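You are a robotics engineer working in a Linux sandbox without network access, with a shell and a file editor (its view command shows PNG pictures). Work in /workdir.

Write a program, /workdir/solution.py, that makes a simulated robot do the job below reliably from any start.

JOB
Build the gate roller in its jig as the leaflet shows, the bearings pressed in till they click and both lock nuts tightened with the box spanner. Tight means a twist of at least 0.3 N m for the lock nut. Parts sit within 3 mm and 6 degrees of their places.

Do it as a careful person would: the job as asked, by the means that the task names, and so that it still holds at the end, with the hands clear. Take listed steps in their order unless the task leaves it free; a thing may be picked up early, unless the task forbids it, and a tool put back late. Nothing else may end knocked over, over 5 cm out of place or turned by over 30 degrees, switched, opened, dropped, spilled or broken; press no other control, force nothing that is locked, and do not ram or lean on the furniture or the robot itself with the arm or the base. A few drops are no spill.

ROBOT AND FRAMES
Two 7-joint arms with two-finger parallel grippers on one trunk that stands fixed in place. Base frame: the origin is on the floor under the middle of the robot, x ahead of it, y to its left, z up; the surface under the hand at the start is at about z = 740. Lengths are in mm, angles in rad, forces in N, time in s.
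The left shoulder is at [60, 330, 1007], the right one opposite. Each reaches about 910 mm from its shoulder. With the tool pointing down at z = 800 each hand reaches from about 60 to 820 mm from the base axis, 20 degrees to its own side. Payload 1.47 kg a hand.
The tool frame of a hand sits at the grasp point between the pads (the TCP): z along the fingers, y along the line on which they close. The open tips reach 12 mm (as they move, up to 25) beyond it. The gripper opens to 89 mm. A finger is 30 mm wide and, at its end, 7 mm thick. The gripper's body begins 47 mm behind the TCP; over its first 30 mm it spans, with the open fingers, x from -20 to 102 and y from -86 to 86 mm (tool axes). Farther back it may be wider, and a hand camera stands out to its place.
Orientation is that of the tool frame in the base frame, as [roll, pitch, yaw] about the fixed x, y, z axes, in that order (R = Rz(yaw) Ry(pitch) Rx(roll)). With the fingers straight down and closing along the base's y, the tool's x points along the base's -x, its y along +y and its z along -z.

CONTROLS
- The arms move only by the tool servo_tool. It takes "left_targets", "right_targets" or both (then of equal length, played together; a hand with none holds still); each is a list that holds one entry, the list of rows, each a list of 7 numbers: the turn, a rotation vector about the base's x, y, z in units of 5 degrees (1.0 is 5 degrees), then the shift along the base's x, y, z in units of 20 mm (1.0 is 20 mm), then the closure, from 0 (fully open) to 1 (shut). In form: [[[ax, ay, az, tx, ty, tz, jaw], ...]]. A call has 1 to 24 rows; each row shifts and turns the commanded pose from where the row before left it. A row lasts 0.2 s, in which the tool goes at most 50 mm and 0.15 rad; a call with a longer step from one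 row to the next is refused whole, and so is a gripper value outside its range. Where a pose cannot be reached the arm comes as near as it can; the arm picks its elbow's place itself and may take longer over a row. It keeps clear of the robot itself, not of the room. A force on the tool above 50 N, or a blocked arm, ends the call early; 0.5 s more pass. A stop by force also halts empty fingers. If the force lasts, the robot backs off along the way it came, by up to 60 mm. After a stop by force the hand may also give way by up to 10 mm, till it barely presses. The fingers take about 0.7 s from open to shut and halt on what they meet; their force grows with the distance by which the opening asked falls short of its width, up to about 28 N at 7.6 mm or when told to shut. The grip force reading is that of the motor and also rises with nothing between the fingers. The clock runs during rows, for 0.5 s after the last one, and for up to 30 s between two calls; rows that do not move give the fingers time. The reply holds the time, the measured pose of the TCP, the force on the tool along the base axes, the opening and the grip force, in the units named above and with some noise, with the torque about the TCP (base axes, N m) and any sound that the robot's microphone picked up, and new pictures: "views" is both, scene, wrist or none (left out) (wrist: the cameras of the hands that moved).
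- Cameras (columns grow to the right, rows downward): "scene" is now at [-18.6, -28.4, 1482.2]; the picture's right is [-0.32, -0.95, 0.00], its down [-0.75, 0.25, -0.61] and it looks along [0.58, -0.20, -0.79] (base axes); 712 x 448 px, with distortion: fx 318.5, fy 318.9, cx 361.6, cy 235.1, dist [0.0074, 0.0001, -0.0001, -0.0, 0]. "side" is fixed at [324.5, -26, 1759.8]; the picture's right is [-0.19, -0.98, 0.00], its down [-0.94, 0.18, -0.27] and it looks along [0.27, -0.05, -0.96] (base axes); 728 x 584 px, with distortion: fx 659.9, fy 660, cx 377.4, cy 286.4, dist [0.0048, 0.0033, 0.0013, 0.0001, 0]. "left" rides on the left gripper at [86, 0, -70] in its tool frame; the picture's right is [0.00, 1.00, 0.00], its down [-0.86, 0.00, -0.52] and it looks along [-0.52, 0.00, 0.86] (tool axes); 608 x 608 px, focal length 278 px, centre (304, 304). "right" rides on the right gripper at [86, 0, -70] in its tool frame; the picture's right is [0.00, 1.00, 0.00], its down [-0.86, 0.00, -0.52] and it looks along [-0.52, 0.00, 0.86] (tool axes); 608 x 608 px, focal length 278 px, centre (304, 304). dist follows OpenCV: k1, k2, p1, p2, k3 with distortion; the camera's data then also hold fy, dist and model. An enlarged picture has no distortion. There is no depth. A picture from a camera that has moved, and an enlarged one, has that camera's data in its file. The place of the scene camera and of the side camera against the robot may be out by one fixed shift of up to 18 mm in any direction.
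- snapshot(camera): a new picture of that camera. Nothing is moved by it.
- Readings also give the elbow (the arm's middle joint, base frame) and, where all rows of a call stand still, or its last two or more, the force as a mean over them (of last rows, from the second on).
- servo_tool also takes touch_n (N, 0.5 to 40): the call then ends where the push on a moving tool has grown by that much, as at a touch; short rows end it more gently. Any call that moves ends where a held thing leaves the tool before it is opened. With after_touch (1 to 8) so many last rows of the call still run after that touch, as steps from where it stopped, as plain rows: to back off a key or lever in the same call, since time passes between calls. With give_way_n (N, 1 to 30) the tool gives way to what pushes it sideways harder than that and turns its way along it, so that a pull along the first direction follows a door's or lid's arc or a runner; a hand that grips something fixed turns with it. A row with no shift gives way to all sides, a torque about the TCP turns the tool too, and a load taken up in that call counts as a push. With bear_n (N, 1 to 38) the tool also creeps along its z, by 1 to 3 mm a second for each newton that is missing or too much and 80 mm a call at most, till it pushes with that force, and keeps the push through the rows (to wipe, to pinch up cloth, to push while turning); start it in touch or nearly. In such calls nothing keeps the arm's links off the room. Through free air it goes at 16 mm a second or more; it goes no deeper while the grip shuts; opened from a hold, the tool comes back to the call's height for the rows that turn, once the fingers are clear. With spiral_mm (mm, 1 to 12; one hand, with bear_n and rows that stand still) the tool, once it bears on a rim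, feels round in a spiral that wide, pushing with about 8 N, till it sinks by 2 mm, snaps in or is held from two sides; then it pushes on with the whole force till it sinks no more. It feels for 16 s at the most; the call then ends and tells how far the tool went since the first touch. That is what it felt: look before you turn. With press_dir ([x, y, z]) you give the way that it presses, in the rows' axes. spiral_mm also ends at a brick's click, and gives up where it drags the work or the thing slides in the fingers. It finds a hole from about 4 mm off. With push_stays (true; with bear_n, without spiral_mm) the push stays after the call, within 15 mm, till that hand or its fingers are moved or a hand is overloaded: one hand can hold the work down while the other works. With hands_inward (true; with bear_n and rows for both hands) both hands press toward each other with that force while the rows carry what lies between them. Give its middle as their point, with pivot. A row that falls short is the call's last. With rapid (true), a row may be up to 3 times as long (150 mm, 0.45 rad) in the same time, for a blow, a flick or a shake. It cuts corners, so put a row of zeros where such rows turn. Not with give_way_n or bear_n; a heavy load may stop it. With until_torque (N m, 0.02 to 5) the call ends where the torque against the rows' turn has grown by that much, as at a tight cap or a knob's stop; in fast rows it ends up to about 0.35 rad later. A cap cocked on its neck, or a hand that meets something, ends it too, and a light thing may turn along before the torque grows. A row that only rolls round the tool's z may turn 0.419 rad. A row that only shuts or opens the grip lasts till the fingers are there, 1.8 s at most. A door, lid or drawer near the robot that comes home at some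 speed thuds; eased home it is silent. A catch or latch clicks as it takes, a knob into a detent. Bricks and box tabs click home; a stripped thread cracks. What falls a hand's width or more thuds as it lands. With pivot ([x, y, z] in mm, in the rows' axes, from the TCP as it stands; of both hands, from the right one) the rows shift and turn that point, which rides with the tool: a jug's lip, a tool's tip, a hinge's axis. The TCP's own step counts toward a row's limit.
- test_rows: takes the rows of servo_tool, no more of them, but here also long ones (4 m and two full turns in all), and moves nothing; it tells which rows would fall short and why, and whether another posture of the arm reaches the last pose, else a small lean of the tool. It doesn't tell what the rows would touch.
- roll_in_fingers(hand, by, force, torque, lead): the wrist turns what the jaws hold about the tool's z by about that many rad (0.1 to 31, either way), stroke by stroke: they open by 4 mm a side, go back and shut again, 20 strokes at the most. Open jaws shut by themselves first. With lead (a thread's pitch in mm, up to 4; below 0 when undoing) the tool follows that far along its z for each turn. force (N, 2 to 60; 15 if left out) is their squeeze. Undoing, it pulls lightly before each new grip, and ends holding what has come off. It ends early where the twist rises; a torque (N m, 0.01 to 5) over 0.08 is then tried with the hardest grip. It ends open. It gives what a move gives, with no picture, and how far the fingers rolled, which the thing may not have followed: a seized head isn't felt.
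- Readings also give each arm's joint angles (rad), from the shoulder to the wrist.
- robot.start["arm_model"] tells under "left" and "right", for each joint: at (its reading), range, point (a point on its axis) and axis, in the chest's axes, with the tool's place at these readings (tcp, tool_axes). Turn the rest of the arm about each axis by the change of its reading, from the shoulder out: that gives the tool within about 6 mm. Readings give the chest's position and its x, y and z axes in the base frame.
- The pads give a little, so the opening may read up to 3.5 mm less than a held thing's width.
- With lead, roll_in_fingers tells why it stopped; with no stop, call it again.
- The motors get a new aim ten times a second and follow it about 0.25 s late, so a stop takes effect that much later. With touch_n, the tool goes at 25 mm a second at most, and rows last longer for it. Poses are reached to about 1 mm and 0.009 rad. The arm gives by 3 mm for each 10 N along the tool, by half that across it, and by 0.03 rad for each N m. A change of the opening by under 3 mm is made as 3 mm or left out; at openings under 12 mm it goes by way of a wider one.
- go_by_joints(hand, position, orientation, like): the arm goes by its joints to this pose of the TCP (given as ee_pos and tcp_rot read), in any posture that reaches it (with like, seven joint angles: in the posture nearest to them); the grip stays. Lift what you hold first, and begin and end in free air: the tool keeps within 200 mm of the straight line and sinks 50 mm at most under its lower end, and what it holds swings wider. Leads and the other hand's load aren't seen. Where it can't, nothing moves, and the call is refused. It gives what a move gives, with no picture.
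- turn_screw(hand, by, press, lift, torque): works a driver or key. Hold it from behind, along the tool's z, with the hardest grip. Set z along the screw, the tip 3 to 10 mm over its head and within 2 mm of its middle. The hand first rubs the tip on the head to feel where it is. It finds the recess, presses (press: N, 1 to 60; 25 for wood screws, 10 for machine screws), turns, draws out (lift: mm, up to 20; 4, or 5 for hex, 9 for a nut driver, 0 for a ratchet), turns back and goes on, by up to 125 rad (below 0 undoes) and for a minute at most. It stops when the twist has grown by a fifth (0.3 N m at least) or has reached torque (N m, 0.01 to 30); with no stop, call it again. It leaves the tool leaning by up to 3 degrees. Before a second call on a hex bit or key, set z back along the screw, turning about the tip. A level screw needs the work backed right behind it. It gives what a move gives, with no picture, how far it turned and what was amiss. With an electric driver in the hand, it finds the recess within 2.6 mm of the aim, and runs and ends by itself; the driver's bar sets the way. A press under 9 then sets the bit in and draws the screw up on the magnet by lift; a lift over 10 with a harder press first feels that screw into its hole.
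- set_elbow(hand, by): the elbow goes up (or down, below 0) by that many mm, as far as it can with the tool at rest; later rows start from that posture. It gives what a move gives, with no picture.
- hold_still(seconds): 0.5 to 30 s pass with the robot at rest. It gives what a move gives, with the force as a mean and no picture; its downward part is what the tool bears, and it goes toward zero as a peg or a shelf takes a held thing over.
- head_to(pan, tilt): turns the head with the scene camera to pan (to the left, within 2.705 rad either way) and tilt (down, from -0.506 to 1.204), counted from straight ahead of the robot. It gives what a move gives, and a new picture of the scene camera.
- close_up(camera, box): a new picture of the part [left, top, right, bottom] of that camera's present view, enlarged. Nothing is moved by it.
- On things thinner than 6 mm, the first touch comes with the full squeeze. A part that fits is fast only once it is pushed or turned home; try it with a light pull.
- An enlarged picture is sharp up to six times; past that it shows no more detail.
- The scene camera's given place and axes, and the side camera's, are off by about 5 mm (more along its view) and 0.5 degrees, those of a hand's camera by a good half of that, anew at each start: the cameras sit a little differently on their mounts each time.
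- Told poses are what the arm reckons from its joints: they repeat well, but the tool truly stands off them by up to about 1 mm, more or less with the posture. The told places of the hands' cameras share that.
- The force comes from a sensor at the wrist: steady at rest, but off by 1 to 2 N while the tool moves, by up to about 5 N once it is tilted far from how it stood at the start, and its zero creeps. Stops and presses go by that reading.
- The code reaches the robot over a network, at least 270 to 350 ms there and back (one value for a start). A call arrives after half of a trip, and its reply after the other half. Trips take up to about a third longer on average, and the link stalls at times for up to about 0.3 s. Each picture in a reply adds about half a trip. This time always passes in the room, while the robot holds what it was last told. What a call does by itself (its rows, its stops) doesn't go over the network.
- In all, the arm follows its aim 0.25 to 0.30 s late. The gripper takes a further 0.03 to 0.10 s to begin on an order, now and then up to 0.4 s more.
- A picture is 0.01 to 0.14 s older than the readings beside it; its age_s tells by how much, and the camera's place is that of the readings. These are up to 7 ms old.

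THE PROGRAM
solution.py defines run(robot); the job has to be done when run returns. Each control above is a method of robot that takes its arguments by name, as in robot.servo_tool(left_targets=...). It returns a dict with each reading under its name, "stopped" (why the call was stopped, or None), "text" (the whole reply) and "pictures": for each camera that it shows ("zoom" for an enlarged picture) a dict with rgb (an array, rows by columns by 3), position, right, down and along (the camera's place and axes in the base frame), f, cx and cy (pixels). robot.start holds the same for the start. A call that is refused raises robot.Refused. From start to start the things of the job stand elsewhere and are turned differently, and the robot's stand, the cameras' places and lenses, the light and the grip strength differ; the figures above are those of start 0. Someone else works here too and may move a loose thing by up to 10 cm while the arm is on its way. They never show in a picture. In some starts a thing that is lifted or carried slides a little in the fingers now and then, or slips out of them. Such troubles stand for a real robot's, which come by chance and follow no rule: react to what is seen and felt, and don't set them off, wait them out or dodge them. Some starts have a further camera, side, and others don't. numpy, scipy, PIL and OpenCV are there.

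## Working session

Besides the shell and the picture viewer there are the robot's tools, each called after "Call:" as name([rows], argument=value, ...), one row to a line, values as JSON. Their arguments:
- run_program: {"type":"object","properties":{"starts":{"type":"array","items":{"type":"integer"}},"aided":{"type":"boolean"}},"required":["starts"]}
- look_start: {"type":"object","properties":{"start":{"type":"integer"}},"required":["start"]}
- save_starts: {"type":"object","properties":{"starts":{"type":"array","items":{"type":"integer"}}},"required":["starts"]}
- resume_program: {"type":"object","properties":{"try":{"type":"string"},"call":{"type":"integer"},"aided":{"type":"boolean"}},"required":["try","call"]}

Start 0 reads:
time: 0.0
left_ee_pos: [444.4, 129.9, 1008.0]
left_tcp_rot: [3.141, 0.0, 3.141]
left_wrist_force: [0.0, 0.0, 0.0]
left_wrist_torque: [0.0, 0.0, 0.0]
left_width: 88.7
left_grasp_force: 0.1
left_joint angles: [0.792, -0.152, -0.293, 2.079, -0.047, 1.208, -2.623]
left_elbow: [75.0, 337.0, 1304.0]
right_ee_pos: [555.2, -288.6, 989.8]
right_tcp_rot: [3.141, 0.002, 3.14]
right_wrist_force: [0.0, 0.0, 0.0]
right_wrist_torque: [0.0, 0.0, 0.0]
right_width: 88.7
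right_grasp_force: 0.0
right_joint angles: [1.934, -0.649, -1.527, 1.845, -0.663, 1.377, -2.574]
right_elbow: [171.1, -474.9, 1241.9]
chest position: [-0.0, 0.2, 1006.9]
chest axes: [[1.0, 0.0, 0.0], [0.0, 1.0, 0.0], [0.0, 0.0, 1.0]]
head pan, tilt: [-0.328, 0.911]
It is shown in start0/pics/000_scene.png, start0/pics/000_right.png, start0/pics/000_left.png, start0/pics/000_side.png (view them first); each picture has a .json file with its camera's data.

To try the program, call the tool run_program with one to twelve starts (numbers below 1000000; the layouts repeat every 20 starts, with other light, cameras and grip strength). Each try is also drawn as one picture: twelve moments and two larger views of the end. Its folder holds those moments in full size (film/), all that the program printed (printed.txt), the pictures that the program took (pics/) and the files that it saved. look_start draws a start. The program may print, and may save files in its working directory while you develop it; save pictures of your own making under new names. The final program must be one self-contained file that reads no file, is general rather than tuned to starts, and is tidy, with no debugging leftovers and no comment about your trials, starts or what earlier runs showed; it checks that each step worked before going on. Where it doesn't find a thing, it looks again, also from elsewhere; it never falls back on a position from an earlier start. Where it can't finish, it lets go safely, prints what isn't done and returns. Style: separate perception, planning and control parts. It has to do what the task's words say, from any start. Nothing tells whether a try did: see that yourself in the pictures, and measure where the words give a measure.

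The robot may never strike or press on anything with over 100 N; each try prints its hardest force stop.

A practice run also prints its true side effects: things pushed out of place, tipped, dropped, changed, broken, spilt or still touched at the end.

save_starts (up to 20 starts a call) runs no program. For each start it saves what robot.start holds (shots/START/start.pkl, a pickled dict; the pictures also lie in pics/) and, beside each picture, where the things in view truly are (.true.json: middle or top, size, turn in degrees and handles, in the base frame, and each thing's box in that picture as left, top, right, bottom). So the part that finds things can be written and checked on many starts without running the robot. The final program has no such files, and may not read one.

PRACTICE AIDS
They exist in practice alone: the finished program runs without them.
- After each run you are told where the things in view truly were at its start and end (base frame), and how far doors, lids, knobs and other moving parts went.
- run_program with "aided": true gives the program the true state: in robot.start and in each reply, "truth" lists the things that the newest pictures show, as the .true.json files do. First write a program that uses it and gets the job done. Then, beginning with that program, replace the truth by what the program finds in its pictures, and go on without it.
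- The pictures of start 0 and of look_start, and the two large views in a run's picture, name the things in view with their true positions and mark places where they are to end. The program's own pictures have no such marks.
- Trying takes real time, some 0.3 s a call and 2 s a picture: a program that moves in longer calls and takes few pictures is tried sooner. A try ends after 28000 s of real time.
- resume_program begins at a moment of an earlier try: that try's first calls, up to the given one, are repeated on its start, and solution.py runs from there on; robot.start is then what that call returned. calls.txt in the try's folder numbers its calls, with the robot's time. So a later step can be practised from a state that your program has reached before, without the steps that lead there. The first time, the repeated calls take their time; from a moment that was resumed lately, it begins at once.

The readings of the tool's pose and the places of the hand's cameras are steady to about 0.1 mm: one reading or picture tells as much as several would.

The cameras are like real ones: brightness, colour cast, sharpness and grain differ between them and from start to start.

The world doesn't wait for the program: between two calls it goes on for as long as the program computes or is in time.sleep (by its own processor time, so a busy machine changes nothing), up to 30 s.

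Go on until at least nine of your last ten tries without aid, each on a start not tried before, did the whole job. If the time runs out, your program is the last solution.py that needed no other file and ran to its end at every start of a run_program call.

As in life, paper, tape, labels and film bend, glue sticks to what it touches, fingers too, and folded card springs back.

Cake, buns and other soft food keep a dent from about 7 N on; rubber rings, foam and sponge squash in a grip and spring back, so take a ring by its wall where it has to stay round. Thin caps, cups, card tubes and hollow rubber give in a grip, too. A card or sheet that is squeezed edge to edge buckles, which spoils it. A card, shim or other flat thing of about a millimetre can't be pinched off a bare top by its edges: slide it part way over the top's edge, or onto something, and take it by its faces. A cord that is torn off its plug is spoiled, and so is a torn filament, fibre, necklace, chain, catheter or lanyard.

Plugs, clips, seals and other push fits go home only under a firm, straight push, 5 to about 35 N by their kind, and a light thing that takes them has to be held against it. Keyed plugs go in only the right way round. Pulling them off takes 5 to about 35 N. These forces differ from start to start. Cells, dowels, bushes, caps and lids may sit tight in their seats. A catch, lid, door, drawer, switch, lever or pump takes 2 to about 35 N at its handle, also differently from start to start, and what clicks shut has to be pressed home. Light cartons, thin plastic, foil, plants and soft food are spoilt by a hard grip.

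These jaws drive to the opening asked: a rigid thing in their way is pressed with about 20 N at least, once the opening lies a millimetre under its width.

```bash
cd /workdir; ls -laR . | head -50; cat start0/pics/*.json | head -150; nproc; free -g
```

```text
.:
total 16
drwxr-xr-x  4 agent agent 4096 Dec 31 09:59 .
drwxr-xr-x 22 root  root  4096 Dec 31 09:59 ..
drwxr-xr-x  2 agent agent 4096 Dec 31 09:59 pics
drwxr-xr-x  3 agent agent 4096 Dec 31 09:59 start0

./pics:
total 8
drwxr-xr-x 2 agent agent 4096 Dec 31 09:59 .
drwxr-xr-x 4 agent agent 4096 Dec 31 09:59 ..

./start0:
total 12
drwxr-xr-x 3 agent agent 4096 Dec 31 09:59 .
drwxr-xr-x 4 agent agent 4096 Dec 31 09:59 ..
drwxr-xr-x 2 agent agent 4096 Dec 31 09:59 pics

./start0/pics:
total 2048
drwxr-xr-x 2 agent agent   4096 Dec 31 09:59 .
drwxr-xr-x 3 agent agent   4096 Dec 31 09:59 ..
-rw-r--r-- 1 agent agent    195 Jan  1  1970 000_left.json
-rw-r--r-- 1 agent agent 546008 Jan  1  1970 000_left.png
-rw-r--r-- 1 agent agent    196 Jan  1  1970 000_right.json
-rw-r--r-- 1 agent agent 443087 Jan  1  1970 000_right.png
-rw-r--r-- 1 agent agent    272 Jan  1  1970 000_scene.json
-rw-r--r-- 1 agent agent 505995 Jan  1  1970 000_scene.png
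-rw-r--r-- 1 agent agent    273 Jan  1  1970 000_side.json
-rw-r--r-- 1 agent agent 565935 Jan  1  1970 000_side.png
{"position": [358.2, 129.8, 1078.8], "right": [0.0011, 1.0, -0.0001], "down": [0.8564, -0.0008, 0.5165], "along": [0.5165, -0.0007, -0.8564], "f": 278.4, "cx": 304.0, "cy": 304.0, "age_s": 0.104}{"position": [469.2, -287.6, 1060.2], "right": [0.0026, 1.0, -0.0002], "down": [0.8556, -0.0021, 0.5175], "along": [0.5175, -0.0015, -0.8556], "f": 278.4, "cx": 304.0, "cy": 304.0, "age_s": 0.082}{"position": [-18.6, -28.4, 1482.2], "right": [-0.3225, -0.9466, 0.0], "down": [-0.7479, 0.2548, -0.613], "along": [0.5802, -0.1977, -0.7901], "f": 318.5, "cx": 361.6, "cy": 235.1, "fy": 318.9, "dist": [0.0074, 0.0001, -0.0001, -0.0, 0], "model": "radial", "age_s": 0.097}{"position": [324.5, -26.0, 1759.8], "right": [-0.1888, -0.982, 0.0], "down": [-0.9444, 0.1815, -0.2743], "along": [0.2693, -0.0518, -0.9617], "f": 659.9, "cx": 377.4, "cy": 286.4, "fy": 660.0, "dist": [0.0048, 0.0033, 0.0013, 0.0001, 0], "model": "radial", "age_s": 0.079}2
               total        used        free      shared  buff/cache   available
Mem:               3           0           3           0           0           3
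Swap:              0           0           0
```

View /workdir/start0/pics/000_scene.png

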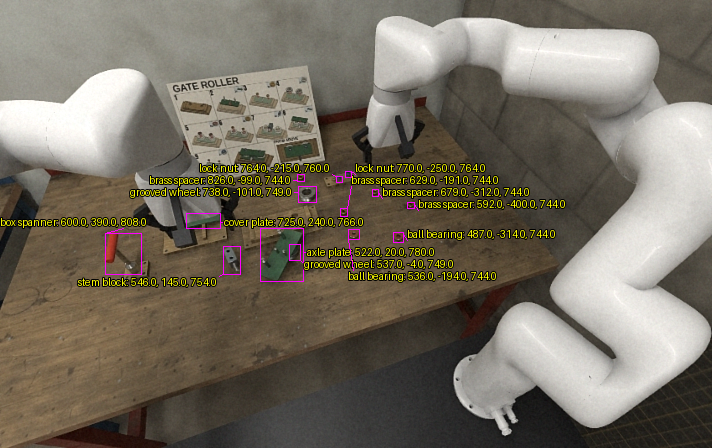

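View /workdir/start0/pics/000_right.png

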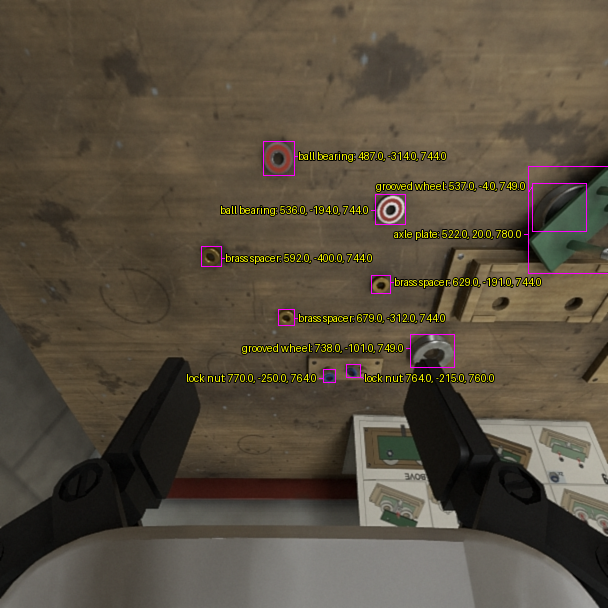

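View /workdir/start0/pics/000_left.png

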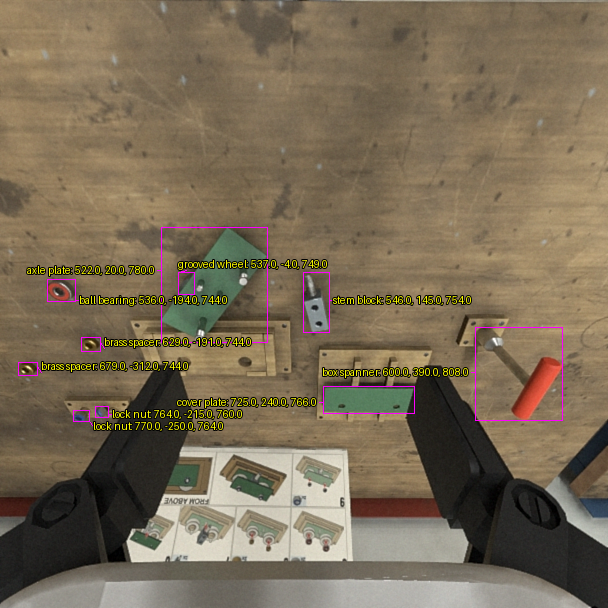

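View /workdir/start0/pics/000_side.png

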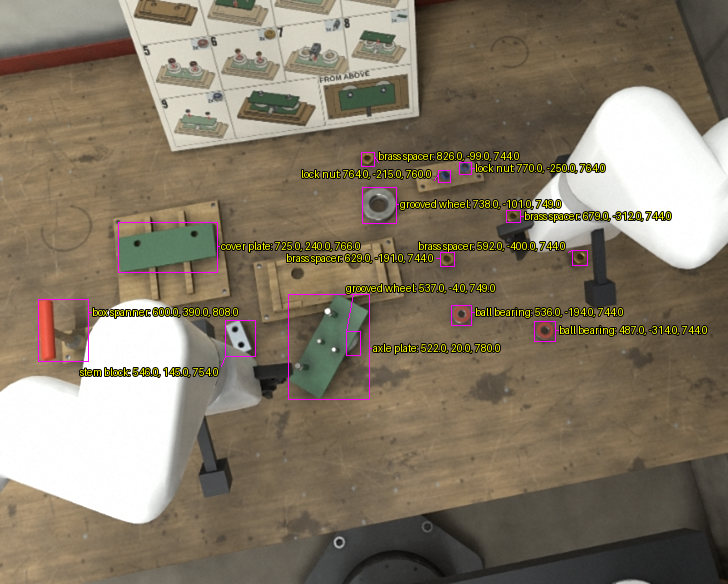

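Call:
save_starts(starts=[0,1,2,3,4,5,6,7,8,9,10,11,12,13,14,15,16,17,18,19])

```text
shots/0: start.pkl, pics/000_scene.true.json, pics/000_right.true.json, pics/000_left.true.json, pics/000_side.true.json
shots/1: start.pkl, pics/000_scene.true.json, pics/000_right.true.json, pics/000_left.true.json, pics/000_side.true.json
shots/2: start.pkl, pics/000_scene.true.json, pics/000_right.true.json, pics/000_left.true.json, pics/000_side.true.json
shots/3: start.pkl, pics/000_scene.true.json, pics/000_right.true.json, pics/000_left.true.json, pics/000_side.true.json
shots/4: start.pkl, pics/000_scene.true.json, pics/000_right.true.json, pics/000_left.true.json, pics/000_side.true.json
shots/5: start.pkl, pics/000_scene.true.json, pics/000_right.true.json, pics/000_left.true.json, pics/000_side.true.json
shots/6: start.pkl, pics/000_scene.true.json, pics/000_right.true.json, pics/000_left.true.json, pics/000_side.true.json
shots/7: start.pkl, pics/000_scene.true.json, pics/000_right.true.json, pics/000_left.true.json, pics/000_side.true.json
shots/8: start.pkl, pics/000_scene.true.json, pics/000_right.true.json, pics/000_left.true.json, pics/000_side.true.json
shots/9: start.pkl, pics/000_scene.true.json, pics/000_right.true.json, pics/000_left.true.json, pics/000_side.true.json
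shots/10: start.pkl, pics/000_scene.true.json, pics/000_right.true.json, pics/000_left.true.json, pics/000_side.true.json
shots/11: start.pkl, pics/000_scene.true.json, pics/000_right.true.json, pics/000_left.true.json, pics/000_side.true.json
shots/12: start.pkl, pics/000_scene.true.json, pics/000_right.true.json, pics/000_left.true.json, pics/000_side.true.json
shots/13: start.pkl, pics/000_scene.true.json, pics/000_right.true.json, pics/000_left.true.json, pics/000_side.true.json
shots/14: start.pkl, pics/000_scene.true.json, pics/000_right.true.json, pics/000_left.true.json, pics/000_side.true.json
shots/15: start.pkl, pics/000_scene.true.json, pics/000_right.true.json, pics/000_left.true.json, pics/000_side.true.json
shots/16: start.pkl, pics/000_scene.true.json, pics/000_right.true.json, pics/000_left.true.json, pics/000_side.true.json
shots/17: start.pkl, pics/000_scene.true.json, pics/000_right.true.json, pics/000_left.true.json, pics/000_side.true.json
shots/18: start.pkl, pics/000_scene.true.json, pics/000_right.true.json, pics/000_left.true.json, pics/000_side.true.json
shots/19: start.pkl, pics/000_scene.true.json, pics/000_right.true.json, pics/000_left.true.json, pics/000_side.true.json
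```

```bash
cd /workdir; ls shots/0 shots/0/pics; cat shots/0/pics/000_side.true.json; echo; python3 -c "
import pickle
d=pickle.load(open('shots/0/start.pkl','rb'))
for k,v in d.items():
    if k!='pictures': print(k,v)
for k,v in d['pictures'].items(): print(k,{a:(b if a!='rgb' else b.shape) for a,b in v.items()})
"; python3 -c "import cv2, scipy, numpy, sys; print(cv2.__version__, scipy.__version__, numpy.__version__, sys.version)"; pip list 2>/dev/null
```

```text
shots/0:
pics
start.pkl

shots/0/pics:
000_left.json
000_left.png
000_left.true.json
000_right.json
000_right.png
000_right.true.json
000_scene.json
000_scene.png
000_scene.true.json
000_side.json
000_side.png
000_side.true.json
{"time_s": 0.0, "things": [{"name": "axle plate", "centre": [522.0, 20.0, 780.0], "size": [150.0, 58.0, 55.0], "yaw": -40.0, "tilt": 12, "foot_top_z": [737.0, 823.0], "box": [288, 294, 369, 399]}, {"name": "stem block", "centre": [546.0, 145.0, 754.0], "size": [24.0, 81.0, 28.0], "yaw": -76.0, "tilt": 0, "foot_top_z": [740.0, 767.0], "box": [225, 320, 255, 356]}, {"name": "cover plate", "centre": [725.0, 240.0, 766.0], "size": [150.0, 58.0, 5.0], "yaw": -91.0, "tilt": 0, "foot_top_z": [764.0, 769.0], "box": [118, 222, 217, 272]}, {"name": "grooved wheel", "centre": [537.0, -4.0, 749.0], "size": [56.0, 56.0, 18.0], "yaw": 123.0, "tilt": 0, "foot_top_z": [740.0, 758.0], "box": [346, 331, 360, 355]}, {"name": "brass spacer", "centre": [679.0, -312.0, 744.0], "size": [22.0, 22.0, 9.0], "yaw": -115.0, "tilt": 0, "foot_top_z": [740.0, 749.0], "box": [506, 210, 520, 222]}, {"name": "brass spacer", "centre": [592.0, -400.0, 744.0], "size": [22.0, 22.0, 9.0], "yaw": 17.0, "tilt": 0, "foot_top_z": [740.0, 749.0], "box": [572, 250, 587, 265]}, {"name": "grooved wheel", "centre": [738.0, -101.0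, 749.0], "size": [56.0, 56.0, 18.0], "yaw": -93.0, "tilt": 0, "foot_top_z": [740.0, 758.0], "box": [362, 187, 396, 223]}, {"name": "brass spacer", "centre": [826.0, -99.0, 744.0], "size": [22.0, 22.0, 9.0], "yaw": -172.0, "tilt": 0, "foot_top_z": [740.0, 749.0], "box": [361, 152, 374, 166]}, {"name": "brass spacer", "centre": [629.0, -191.0, 744.0], "size": [22.0, 22.0, 9.0], "yaw": -102.0, "tilt": 0, "foot_top_z": [740.0, 749.0], "box": [440, 252, 454, 266]}, {"name": "ball bearing", "centre": [487.0, -314.0, 744.0], "size": [30.0, 30.0, 9.0], "yaw": 168.0, "tilt": 0, "foot_top_z": [740.0, 749.0], "box": [534, 321, 555, 341]}, {"name": "lock nut", "centre": [764.0, -215.0, 760.0], "size": [17.0, 20.0, 8.0], "yaw": -95.0, "tilt": 31, "foot_top_z": [752.0, 768.0], "box": [438, 170, 450, 182]}, {"name": "ball bearing", "centre": [536.0, -194.0, 744.0], "size": [30.0, 30.0, 9.0], "yaw": 123.0, "tilt": 0, "foot_top_z": [740.0, 749.0], "box": [451, 305, 471, 325]}, {"name": "lock nut", "centre": [770.0, -250.0, 764.0], "size": [17.0, 20.0, 8.0], "yaw": -90.0, "tilt": 0, "foot_top_z": [760.0, 768.0], "box": [459, 162, 471, 174]}, {"name": "box spanner", "centre": [600.0, 390.0, 808.0], "size": [84.0, 27.0, 113.0], "yaw": 0.0, "tilt": 0, "foot_top_z": [752.0, 865.0], "handles": [[600.0, 390.0, 856.0]], "box": [38, 299, 88, 361]}]}
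stopped None
text time: 0.0
left_ee_pos: [444.4, 129.9, 1008.0]
left_tcp_rot: [3.141, 0.0, 3.141]
left_wrist_force: [0.0, 0.0, 0.0]
left_wrist_torque: [0.0, 0.0, 0.0]
left_width: 88.7
left_grasp_force: 0.1
left_joint angles: [0.792, -0.152, -0.293, 2.079, -0.047, 1.208, -2.623]
left_elbow: [75.0, 337.0, 1304.0]
right_ee_pos: [555.2, -288.6, 989.8]
right_tcp_rot: [3.141, 0.002, 3.14]
right_wrist_force: [0.0, 0.0, 0.0]
right_wrist_torque: [0.0, 0.0, 0.0]
right_width: 88.7
right_grasp_force: 0.0
right_joint angles: [1.934, -0.649, -1.527, 1.845, -0.663, 1.377, -2.574]
right_elbow: [171.1, -474.9, 1241.9]
chest position: [-0.0, 0.2, 1006.9]
chest axes: [[1.0, 0.0, 0.0], [0.0, 1.0, 0.0], [0.0, 0.0, 1.0]]
head pan, tilt: [-0.328, 0.911]
time 0.0
left_ee_pos [444.4, 129.9, 1008.0]
left_tcp_rot [3.141, 0.0, 3.141]
left_wrist_force [0.0, 0.0, 0.0]
left_wrist_torque [0.0, 0.0, 0.0]
left_width 88.7
left_grasp_force 0.1
left_joint angles [0.792, -0.152, -0.293, 2.079, -0.047, 1.208, -2.623]
left_elbow [75.0, 337.0, 1304.0]
right_ee_pos [555.2, -288.6, 989.8]
right_tcp_rot [3.141, 0.002, 3.14]
right_wrist_force [0.0, 0.0, 0.0]
right_wrist_torque [0.0, 0.0, 0.0]
right_width 88.7
right_grasp_force 0.0
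right_joint angles [1.934, -0.649, -1.527, 1.845, -0.663, 1.377, -2.574]
right_elbow [171.1, -474.9, 1241.9]
chest position [-0.0, 0.2, 1006.9]
chest axes [[1.0, 0.0, 0.0], [0.0, 1.0, 0.0], [0.0, 0.0, 1.0]]
head pan, tilt [-0.328, 0.911]
arm_model {'left': {'at': [0.7929, -0.15097, -0.29356, 2.07886, -0.04677, 1.20812, -2.62253], 'range': [[-3.05433, 3.05433], [-2.02458, 2.05949], [-3.05433, 3.05433], [-0.05236, 3.15905], [-3.05433, 3.05433], [-1.65806, 3.10669], [-3.05433, 3.05433]], 'point': [[60.0, 330.0, 0.0], [60.0, 330.0, 0.0], [29.1, 361.4, 289.7], [74.8, 336.7, 297.2], [378.4, 167.3, 248.0], [378.4, 167.3, 248.0], [444.4, 129.7, 150.9]], 'axis': [[0.0, 0.0, -1.0], [0.7124, 0.7017, 0.0], [0.1055, -0.1072, -0.9886], [0.4812, 0.8755, -0.0435], [-0.8117, 0.4637, 0.3551], [0.4961, 0.8682, 0.0002], [0.0003, -0.0004, 1.0]], 'slides': [False, False, False, False, False, False, False], 'tcp': [444.4, 129.7, 1.1], 'tool_axes': [[-1.0, 0.0001, 0.0003], [0.0001, 1.0, 0.0004], [-0.0003, 0.0004, -1.0]]}, 'right': {'at': [1.93365, -0.64874, -1.52751, 1.84516, -0.6627, 1.37776, -2.57488], 'range': [[-3.05433, 3.05433], [-2.02458, 2.05949], [-3.05433, 3.05433], [-0.05236, 3.15905], [-3.05433, 3.05433], [-1.65806, 3.10669], [-3.05433, 3.05433]], 'point': [[60.0, -330.0, 0.0], [60.0, -330.0, 0.0], [122.8, -495.5, 233.5], [171.2, -475.2, 234.9], [490.6, -329.2, 229.6], [490.6, -329.2, 229.6], [554.9, -288.5, 132.6]], 'axis': [[0.0, 0.0, 1.0], [-0.9349, -0.355, 0.0], [0.2145, -0.5648, 0.7969], [-0.3231, 0.7289, 0.6036], [0.8292, 0.5254, -0.1907], [-0.5353, 0.8446, -0.0005], [0.0013, 0.0003, -1.0]], 'slides': [False, False, False, False, False, False, False], 'tcp': [555.1, -288.5, -17.2], 'tool_axes': [[-1.0, 0.0019, -0.0013], [0.0019, 1.0, 0.0003], [0.0013, 0.0003, -1.0]]}}
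scene {'position': array([ -18.6,  -28.4, 1482.2]), 'right': array([-0.3225, -0.9466,  0.    ]), 'down': array([-0.7479,  0.2548, -0.613 ]), 'along': array([ 0.5802, -0.1977, -0.7901]), 'f': 318.5, 'cx': 361.6, 'cy': 235.1, 'fy': 318.9, 'dist': array([ 0.0074,  0.0001, -0.0001, -0.    ,  0.    ]), 'model': 'radial', 'age_s': 0.097, 'rgb': (448, 712, 3)}
right {'position': array([ 469.2, -287.6, 1060.2]), 'right': array([ 2.6e-03,  1.0e+00, -2.0e-04]), 'down': array([ 0.8556, -0.0021,  0.5175]), 'along': array([ 0.5175, -0.0015, -0.8556]), 'f': 278.4, 'cx': 304.0, 'cy': 304.0, 'age_s': 0.082, 'rgb': (608, 608, 3)}
left {'position': array([ 358.2,  129.8, 1078.8]), 'right': array([ 1.1e-03,  1.0e+00, -1.0e-04]), 'down': array([ 8.564e-01, -8.000e-04,  5.165e-01]), 'along': array([ 5.165e-01, -7.000e-04, -8.564e-01]), 'f': 278.4, 'cx': 304.0, 'cy': 304.0, 'age_s': 0.104, 'rgb': (608, 608, 3)}
side {'position': array([ 324.5,  -26. , 1759.8]), 'right': array([-0.1888, -0.982 ,  0.    ]), 'down': array([-0.9444,  0.1815, -0.2743]), 'along': array([ 0.2693, -0.0518, -0.9617]), 'f': 659.9, 'cx': 377.4, 'cy': 286.4, 'fy': 660.0, 'dist': array([0.0048, 0.0033, 0.0013, 0.0001, 0.    ]), 'model': 'radial', 'age_s': 0.079, 'rgb': (584, 728, 3)}
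4.12.0 1.16.1 2.3.5 3.13.15 (main, Aug  5 2026, 12:25:43) [GCC 15.3.0]
```

```bash
cd /workdir; mkdir -p v; python3 -c "
import pickle, numpy as np, cv2
for g in range(5):
    ims=[]
    for s in range(g*4,g*4+4):
        d=pickle.load(open(f'shots/{s}/start.pkl','rb'))
        im=d['pictures']['side']['rgb'].copy()
        print(s,im.shape, d['pictures']['side']['position'], d['pictures']['scene']['rgb'].shape, d['pictures']['scene']['position'], d['pictures']['left']['rgb'].shape,d['pictures']['left']['f'])
        im=cv2.resize(im,(728,584)); cv2.putText(im,str(s),(10,30),0,1,(255,255,0),2)
        ims.append(im)
    cv2.imwrite(f'v/side{g}.png',np.vstack([np.hstack(ims[:2]),np.hstack(ims[2:])])[:,:,::-1])
"
```

```text
0 (584, 728, 3) [ 324.5  -26.  1759.8] (448, 712, 3) [ -18.6  -28.4 1482.2] (608, 608, 3) 278.4
1 (584, 728, 3) [ 335.5   29.5 1786.2] (448, 712, 3) [ -14.9   16.1 1482.6] (608, 608, 3) 278.4
2 (584, 728, 3) [ 333.7  270.7 1798.1] (448, 712, 3) [ -14.8    6.  1481.4] (608, 608, 3) 278.4
3 (584, 728, 3) [ 387.5 -170.5 1808.6] (448, 712, 3) [ -10.6  -17.1 1488.4] (608, 608, 3) 278.4
4 (584, 728, 3) [ 361.1   44.7 1776.6] (448, 712, 3) [ -13.4   -7.3 1483.1] (608, 608, 3) 278.4
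5 (584, 728, 3) [ 426.3 -286.8 1745.7] (448, 712, 3) [ -12.5    1.5 1483.8] (608, 608, 3) 278.4
6 (584, 728, 3) [ 383.7 -182.8 1744.2] (448, 712, 3) [ -13.3   10.7 1483.7] (608, 608, 3) 278.4
7 (584, 728, 3) [ 282.7 -227.4 1791.5] (448, 712, 3) [ -15.    -7.5 1481.2] (608, 608, 3) 278.4
8 (584, 728, 3) [ 447.5  240.1 1760.7] (448, 712, 3) [ -14.4    9.  1482.1] (608, 608, 3) 278.4
9 (584, 728, 3) [ 409.8 -172.  1708.3] (448, 712, 3) [ -14.8  -10.8 1481.9] (608, 608, 3) 278.4
10 (584, 728, 3) [ 345.1   80.7 1775.7] (448, 712, 3) [-1.2000e+01  8.0000e-01  1.4845e+03] (608, 608, 3) 278.4
11 (584, 728, 3) [ 319.9 -246.3 1757.1] (448, 712, 3) [ -14.2   -8.6 1482.4] (608, 608, 3) 278.4
12 (584, 728, 3) [ 426.4 -340.4 1752.6] (448, 712, 3) [ -11.8   -5.  1484.8] (608, 608, 3) 278.4
13 (584, 728, 3) [ 318.4 -112.2 1793.8] (448, 712, 3) [ -12.9  -10.2 1484.1] (608, 608, 3) 278.4
14 (584, 728, 3) [ 414.4  -54.  1801.5] (448, 712, 3) [ -14.    -2.3 1482.1] (608, 608, 3) 278.4
15 (584, 728, 3) [ 221.3   63.8 1789.9] (448, 712, 3) [ -13.3   11.4 1483.8] (608, 608, 3) 278.4
16 (584, 728, 3) [ 576.6 -155.9 1816.4] (448, 712, 3) [ -14.2   -3.5 1481.9] (608, 608, 3) 278.4
17 (584, 728, 3) [ 410.  -138.3 1744.1] (448, 712, 3) [ -12.    10.3 1485.2] (608, 608, 3) 278.4
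18 (584, 728, 3) [ 620.   -44.4 1842.6] (448, 712, 3) [ -15.    5. 1481.] (608, 608, 3) 278.4
19 (584, 728, 3) [ 347.9   72.9 1783. ] (448, 712, 3) [ -15.7    9.2 1480.6] (608, 608, 3) 278.4
```

View /workdir/v/side0.png

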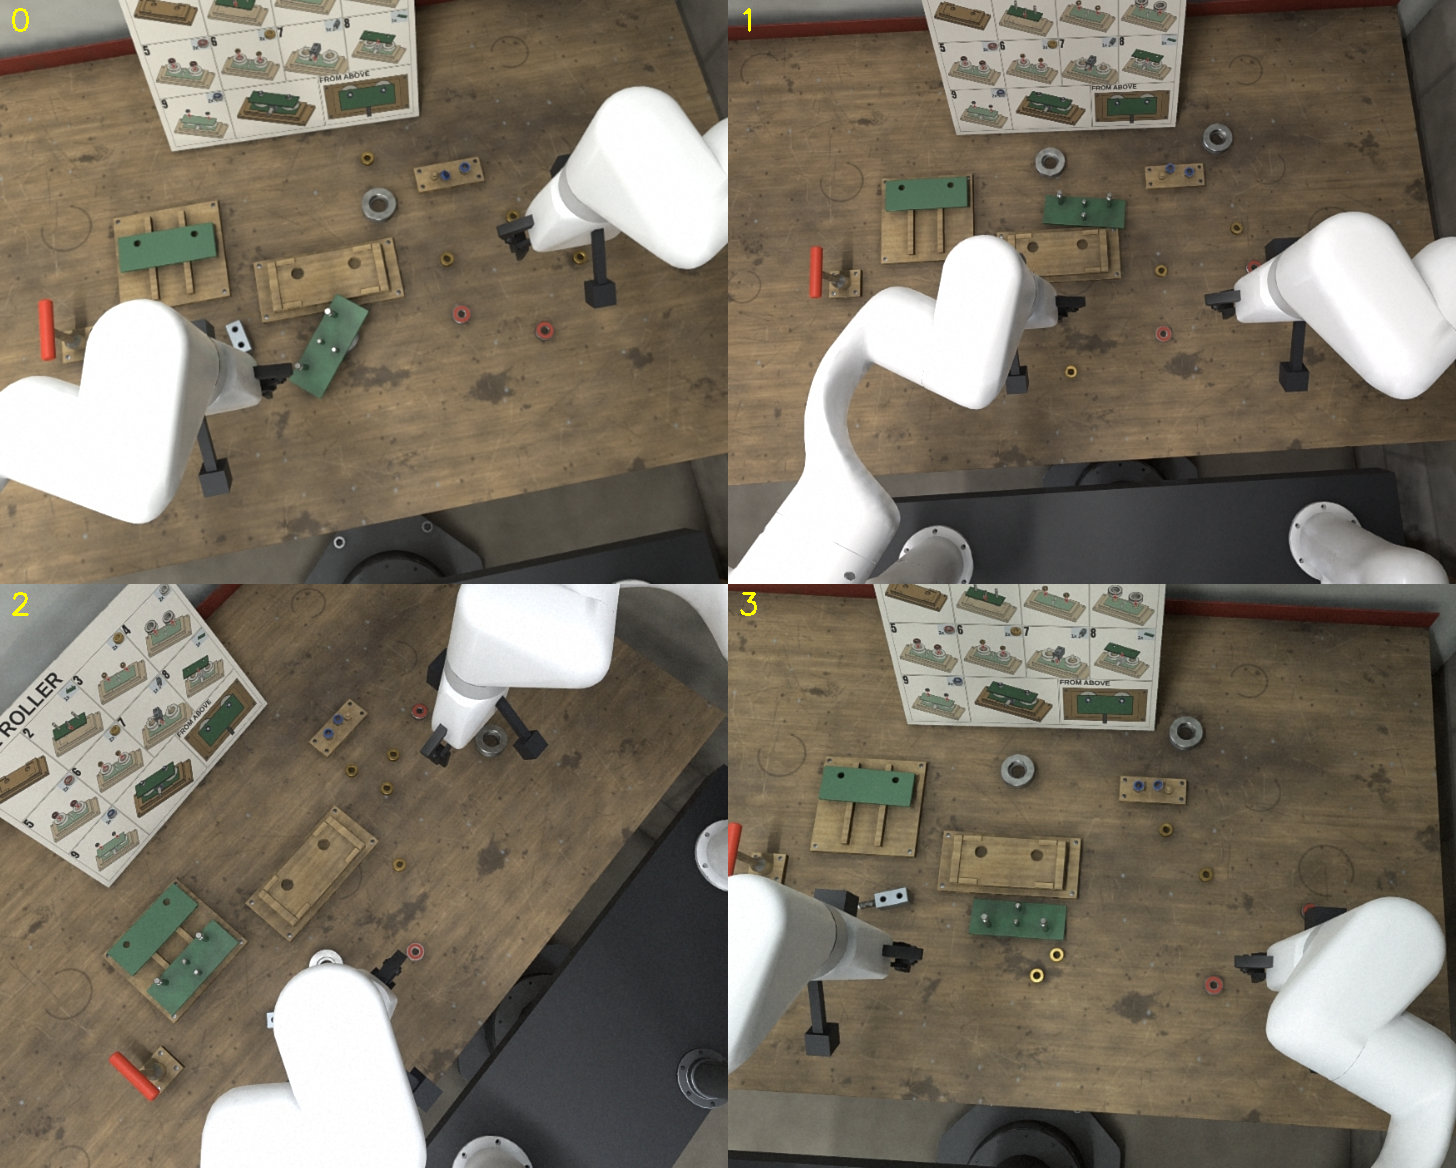

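View /workdir/v/side1.png

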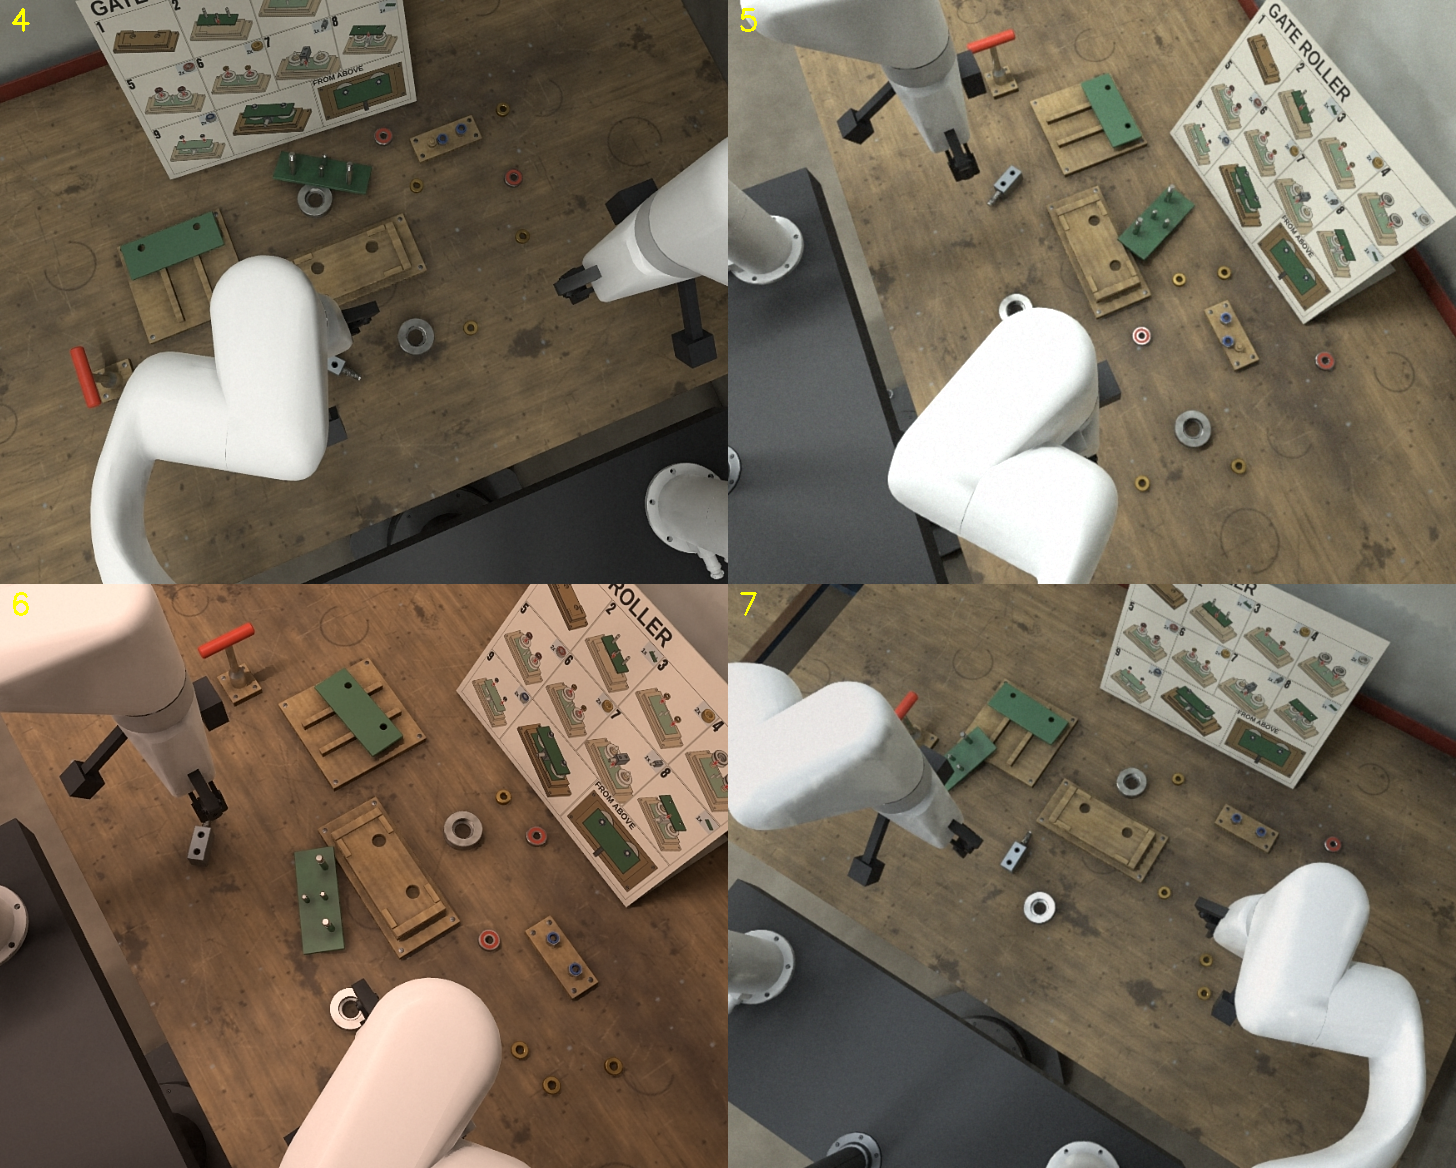

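```bash
cd /workdir; cat > truth.py <<'E'
import json,glob
def load(s):
    T={}
    for f in glob.glob(f'/workdir/shots/{s}/pics/*.true.json'):
        for t in json.load(open(f))['things']:
            T[(t['name'],tuple(t['centre']))]=t
    return [T[k] for k in sorted(T)]
if __name__=='__main__':
    for s in range(20):
        T=load(s)
        print('==',s,len(T))
        print('; '.join(f"{t['name'].split()[0][:3]}{t['name'].split()[1][:2]} {t['centre'][0]:.0f},{t['centre'][1]:.0f},{t['centre'][2]:.0f}"+(f" y{t['yaw']:.0f}" if t['name'] in('axle plate','stem block','cover plate','box spanner') else '')+(f" T{t['tilt']}" if t['tilt'] else '') for t in T))
E
python3 truth.py; python3 -c "
from truth import load
S=set()
for s in range(20):
    for t in load(s): S.add((t['name'],tuple(t['size'])))
for x in sorted(S): print(x)"
```

```text
== 0 14
axlpl 522,20,780 y-40 T12; balbe 487,-314,744; balbe 536,-194,744; boxsp 600,390,808 y0; brasp 592,-400,744; brasp 629,-191,744; brasp 679,-312,744; brasp 826,-99,744; covpl 725,240,766 y-91; growh 537,-4,749; growh 738,-101,749; locnu 764,-215,760 T31; locnu 770,-250,764; stebl 546,145,754 y-76
== 1 14
axlpl 662,48,770 y-97 T8; balbe 425,-81,744; balbe 536,-257,744; boxsp 550,490,808 y0; brasp 367,88,744; brasp 486,210,744; brasp 540,-86,744; brasp 613,-232,744; covpl 706,337,766 y-90; growh 760,108,749; growh 789,-211,749; locnu 720,-150,764; locnu 732,-117,756; stebl 483,407,754 y21
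== 2 14
axlpl 618,390,785 y-90; balbe 365,142,744; balbe 632,-194,744; boxsp 550,540,808 y0; brasp 478,46,744; brasp 582,-44,744; brasp 614,-100,744; brasp 651,-30,744; covpl 709,388,766 y-90; growh 458,254,749; growh 499,-230,749; locnu 720,-50,764; locnu 728,-84,756; stebl 444,347,754 y-44
== 3 14
axlpl 545,-21,766 y89 T9; balbe 458,-333,744; balbe 582,-485,744; boxsp 600,390,808 y0; brasp 456,-58,744; brasp 489,-87,744; brasp 633,-317,744; brasp 704,-250,744; covpl 743,242,766 y-92; growh 790,1,749; growh 875,-276,749; locnu 770,-200,764; locnu 774,-234,760 T27; stebl 557,193,754 y-164
== 4 14
axlpl 746,-23,771 y58 T22; balbe 619,-301,744; balbe 763,-133,744; boxsp 550,390,808 y0; brasp 422,-139,744; brasp 525,-274,744; brasp 665,-151,744; brasp 733,-333,744; covpl 711,240,766 y-90; growh 441,-55,749; growh 703,8,749; locnu 718,-217,756; locnu 720,-250,764; stebl 445,73,754 y-49
== 5 14
axlpl 697,104,775 y27 T10; balbe 586,-68,744; balbe 839,-224,744; boxsp 550,490,808 y0; brasp 491,-276,744; brasp 636,-313,744; brasp 685,-5,744; brasp 760,-24,744; covpl 710,338,766 y-90; growh 414,52,749; growh 595,-235,749; locnu 707,-134,756; locnu 720,-100,764; stebl 474,272,754 y-59
== 6 14
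axlpl 476,119,768 y-115 T8; balbe 650,-54,744; balbe 797,38,744; boxsp 550,490,808 y0; brasp 600,-198,744; brasp 610,-256,744; brasp 693,-278,744; brasp 792,115,744; covpl 677,341,766 y-85; growh 438,-36,749; growh 709,100,749; locnu 720,-150,764; locnu 720,-100,764; stebl 384,286,754 y140
== 7 14
axlpl 545,248,776 y-19 T11; balbe 563,-479,744; balbe 775,-425,744; boxsp 550,340,808 y0; brasp 419,-352,744; brasp 471,-328,744; brasp 537,-206,744; brasp 741,-120,744; covpl 700,188,766 y-93; growh 397,-32,749; growh 686,-50,749; locnu 720,-300,764; locnu 720,-250,764; stebl 466,56,754 y91
== 8 14
axlpl 500,243,766 y-2 T9; balbe 450,-81,744; balbe 773,-86,744; boxsp 600,390,808 y0; brasp 430,-233,744; brasp 532,-199,744; brasp 660,-271,744; brasp 738,-340,744; covpl 761,240,766 y-90; growh 691,-179,749; growh 779,97,749; locnu 770,-250,764; locnu 770,-200,764; stebl 522,73,754 y20
== 9 14
axlpl 703,27,766 y109 T9; balbe 401,-243,744; balbe 695,-325,744; boxsp 550,390,808 y0; brasp 439,-13,744; brasp 466,42,744; brasp 562,140,744; brasp 741,-135,744; covpl 685,242,766 y-93; growh 598,-297,749; growh 749,57,749; locnu 720,-250,764; locnu 720,-200,764; stebl 438,180,754 y114
== 10 13
axlpl 684,212,769 y107 T2; balbe 633,-68,744; balbe 874,-88,744; boxsp 550,540,808 y0; brasp 479,-138,744; brasp 568,-94,744; brasp 778,-43,744; covpl 703,392,766 y-88; growh 444,101,749; growh 743,-243,749; locnu 720,-100,764; locnu 729,-66,756; stebl 477,304,754 y-50
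== 11 13
axlpl 610,267,778 y24 T13; balbe 622,-328,744; balbe 702,-319,744; brasp 512,30,744; brasp 680,-397,744; brasp 736,99,744; brasp 829,-361,744; covpl 761,237,766 y-95; growh 517,-158,749; growh 750,-109,749; locnu 762,-216,756; locnu 770,-250,764; stebl 389,50,754 y-96
== 12 13
axlpl 500,99,766 y-111 T9; balbe 611,-363,744; balbe 775,-39,744; brasp 452,-61,744; brasp 528,-81,744; brasp 544,-186,744; brasp 560,19,744; covpl 761,290,766 y-90; growh 457,-165,749; growh 514,-303,749; locnu 770,-200,764; locnu 772,-165,760 T33; stebl 756,64,754 y-170
== 13 13
axlpl 487,227,766 y-94 T9; balbe 380,-140,744; balbe 710,-188,744; brasp 478,8,744; brasp 602,-289,744; brasp 649,-307,744; brasp 792,-112,744; covpl 761,190,766 y-90; growh 718,-506,749; growh 759,-33,749; locnu 769,-286,760 T35; locnu 770,-250,764; stebl 850,106,754 y-13
== 14 13
axlpl 728,52,769 y-84 T2; balbe 433,-18,744; balbe 733,-57,744; boxsp 550,390,808 y0; brasp 423,-94,744; brasp 573,-225,744; brasp 799,-18,744; covpl 709,237,766 y-88; growh 572,-356,749; growh 643,-255,749; locnu 707,-215,756; locnu 720,-250,764; stebl 383,170,754 y12
== 15 14
axlpl 722,125,766 y-91 T9; balbe 580,-24,744; balbe 656,-128,744; boxsp 550,540,808 y0; brasp 641,-226,744; brasp 740,-320,744; brasp 827,-132,744; brasp 839,-48,744; covpl 709,386,766 y-94; growh 424,165,749; growh 502,-175,749; locnu 720,-100,764; locnu 720,-50,764; stebl 398,329,754 y100
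== 16 14
axlpl 460,51,770 y170 T3; balbe 512,-216,744; balbe 680,-401,744; boxsp 550,440,808 y0; brasp 592,-154,744; brasp 698,-76,744; brasp 741,-22,744; brasp 797,-323,744; covpl 711,290,766 y-90; growh 484,-102,749; growh 709,109,749; locnu 720,-150,764; locnu 721,-185,760 T33; stebl 456,325,754 y26
== 17 14
axlpl 727,153,766 y-107 T9; balbe 452,-126,744; balbe 456,-188,744; boxsp 550,490,808 y0; brasp 411,115,744; brasp 453,-24,744; brasp 661,164,744; brasp 678,19,744; covpl 687,339,766 y-86; growh 592,-58,749; growh 747,38,749; locnu 720,-150,764; locnu 720,-100,764; stebl 833,259,754 y-3
== 18 14
axlpl 494,295,766 y-12 T9; balbe 496,-168,744; balbe 634,-75,744; boxsp 550,490,808 y0; brasp 506,-44,744; brasp 664,-230,744; brasp 668,-184,744; brasp 782,-229,744; covpl 712,337,766 y-90; growh 400,-92,749; growh 533,-345,749; locnu 720,-100,764; locnu 722,-135,760 T30; stebl 720,44,754 y-120
== 19 14
axlpl 653,57,770 y-90 T9; balbe 457,-88,744; balbe 797,-223,744; boxsp 550,490,808 y0; brasp 450,133,744; brasp 492,-267,744; brasp 493,7,744; brasp 726,-287,744; covpl 711,340,766 y-90; growh 629,-224,749; growh 660,-59,749; locnu 719,-151,764; locnu 720,-100,764; stebl 387,11,754 y-128
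('axle plate', (150.0, 58.0, 55.0))
('ball bearing', (30.0, 30.0, 9.0))
('box spanner', (84.0, 27.0, 113.0))
('brass spacer', (22.0, 22.0, 9.0))
('cover plate', (150.0, 58.0, 5.0))
('grooved wheel', (56.0, 56.0, 18.0))
('lock nut', (17.0, 20.0, 8.0))
('stem block', (24.0, 81.0, 28.0))
```

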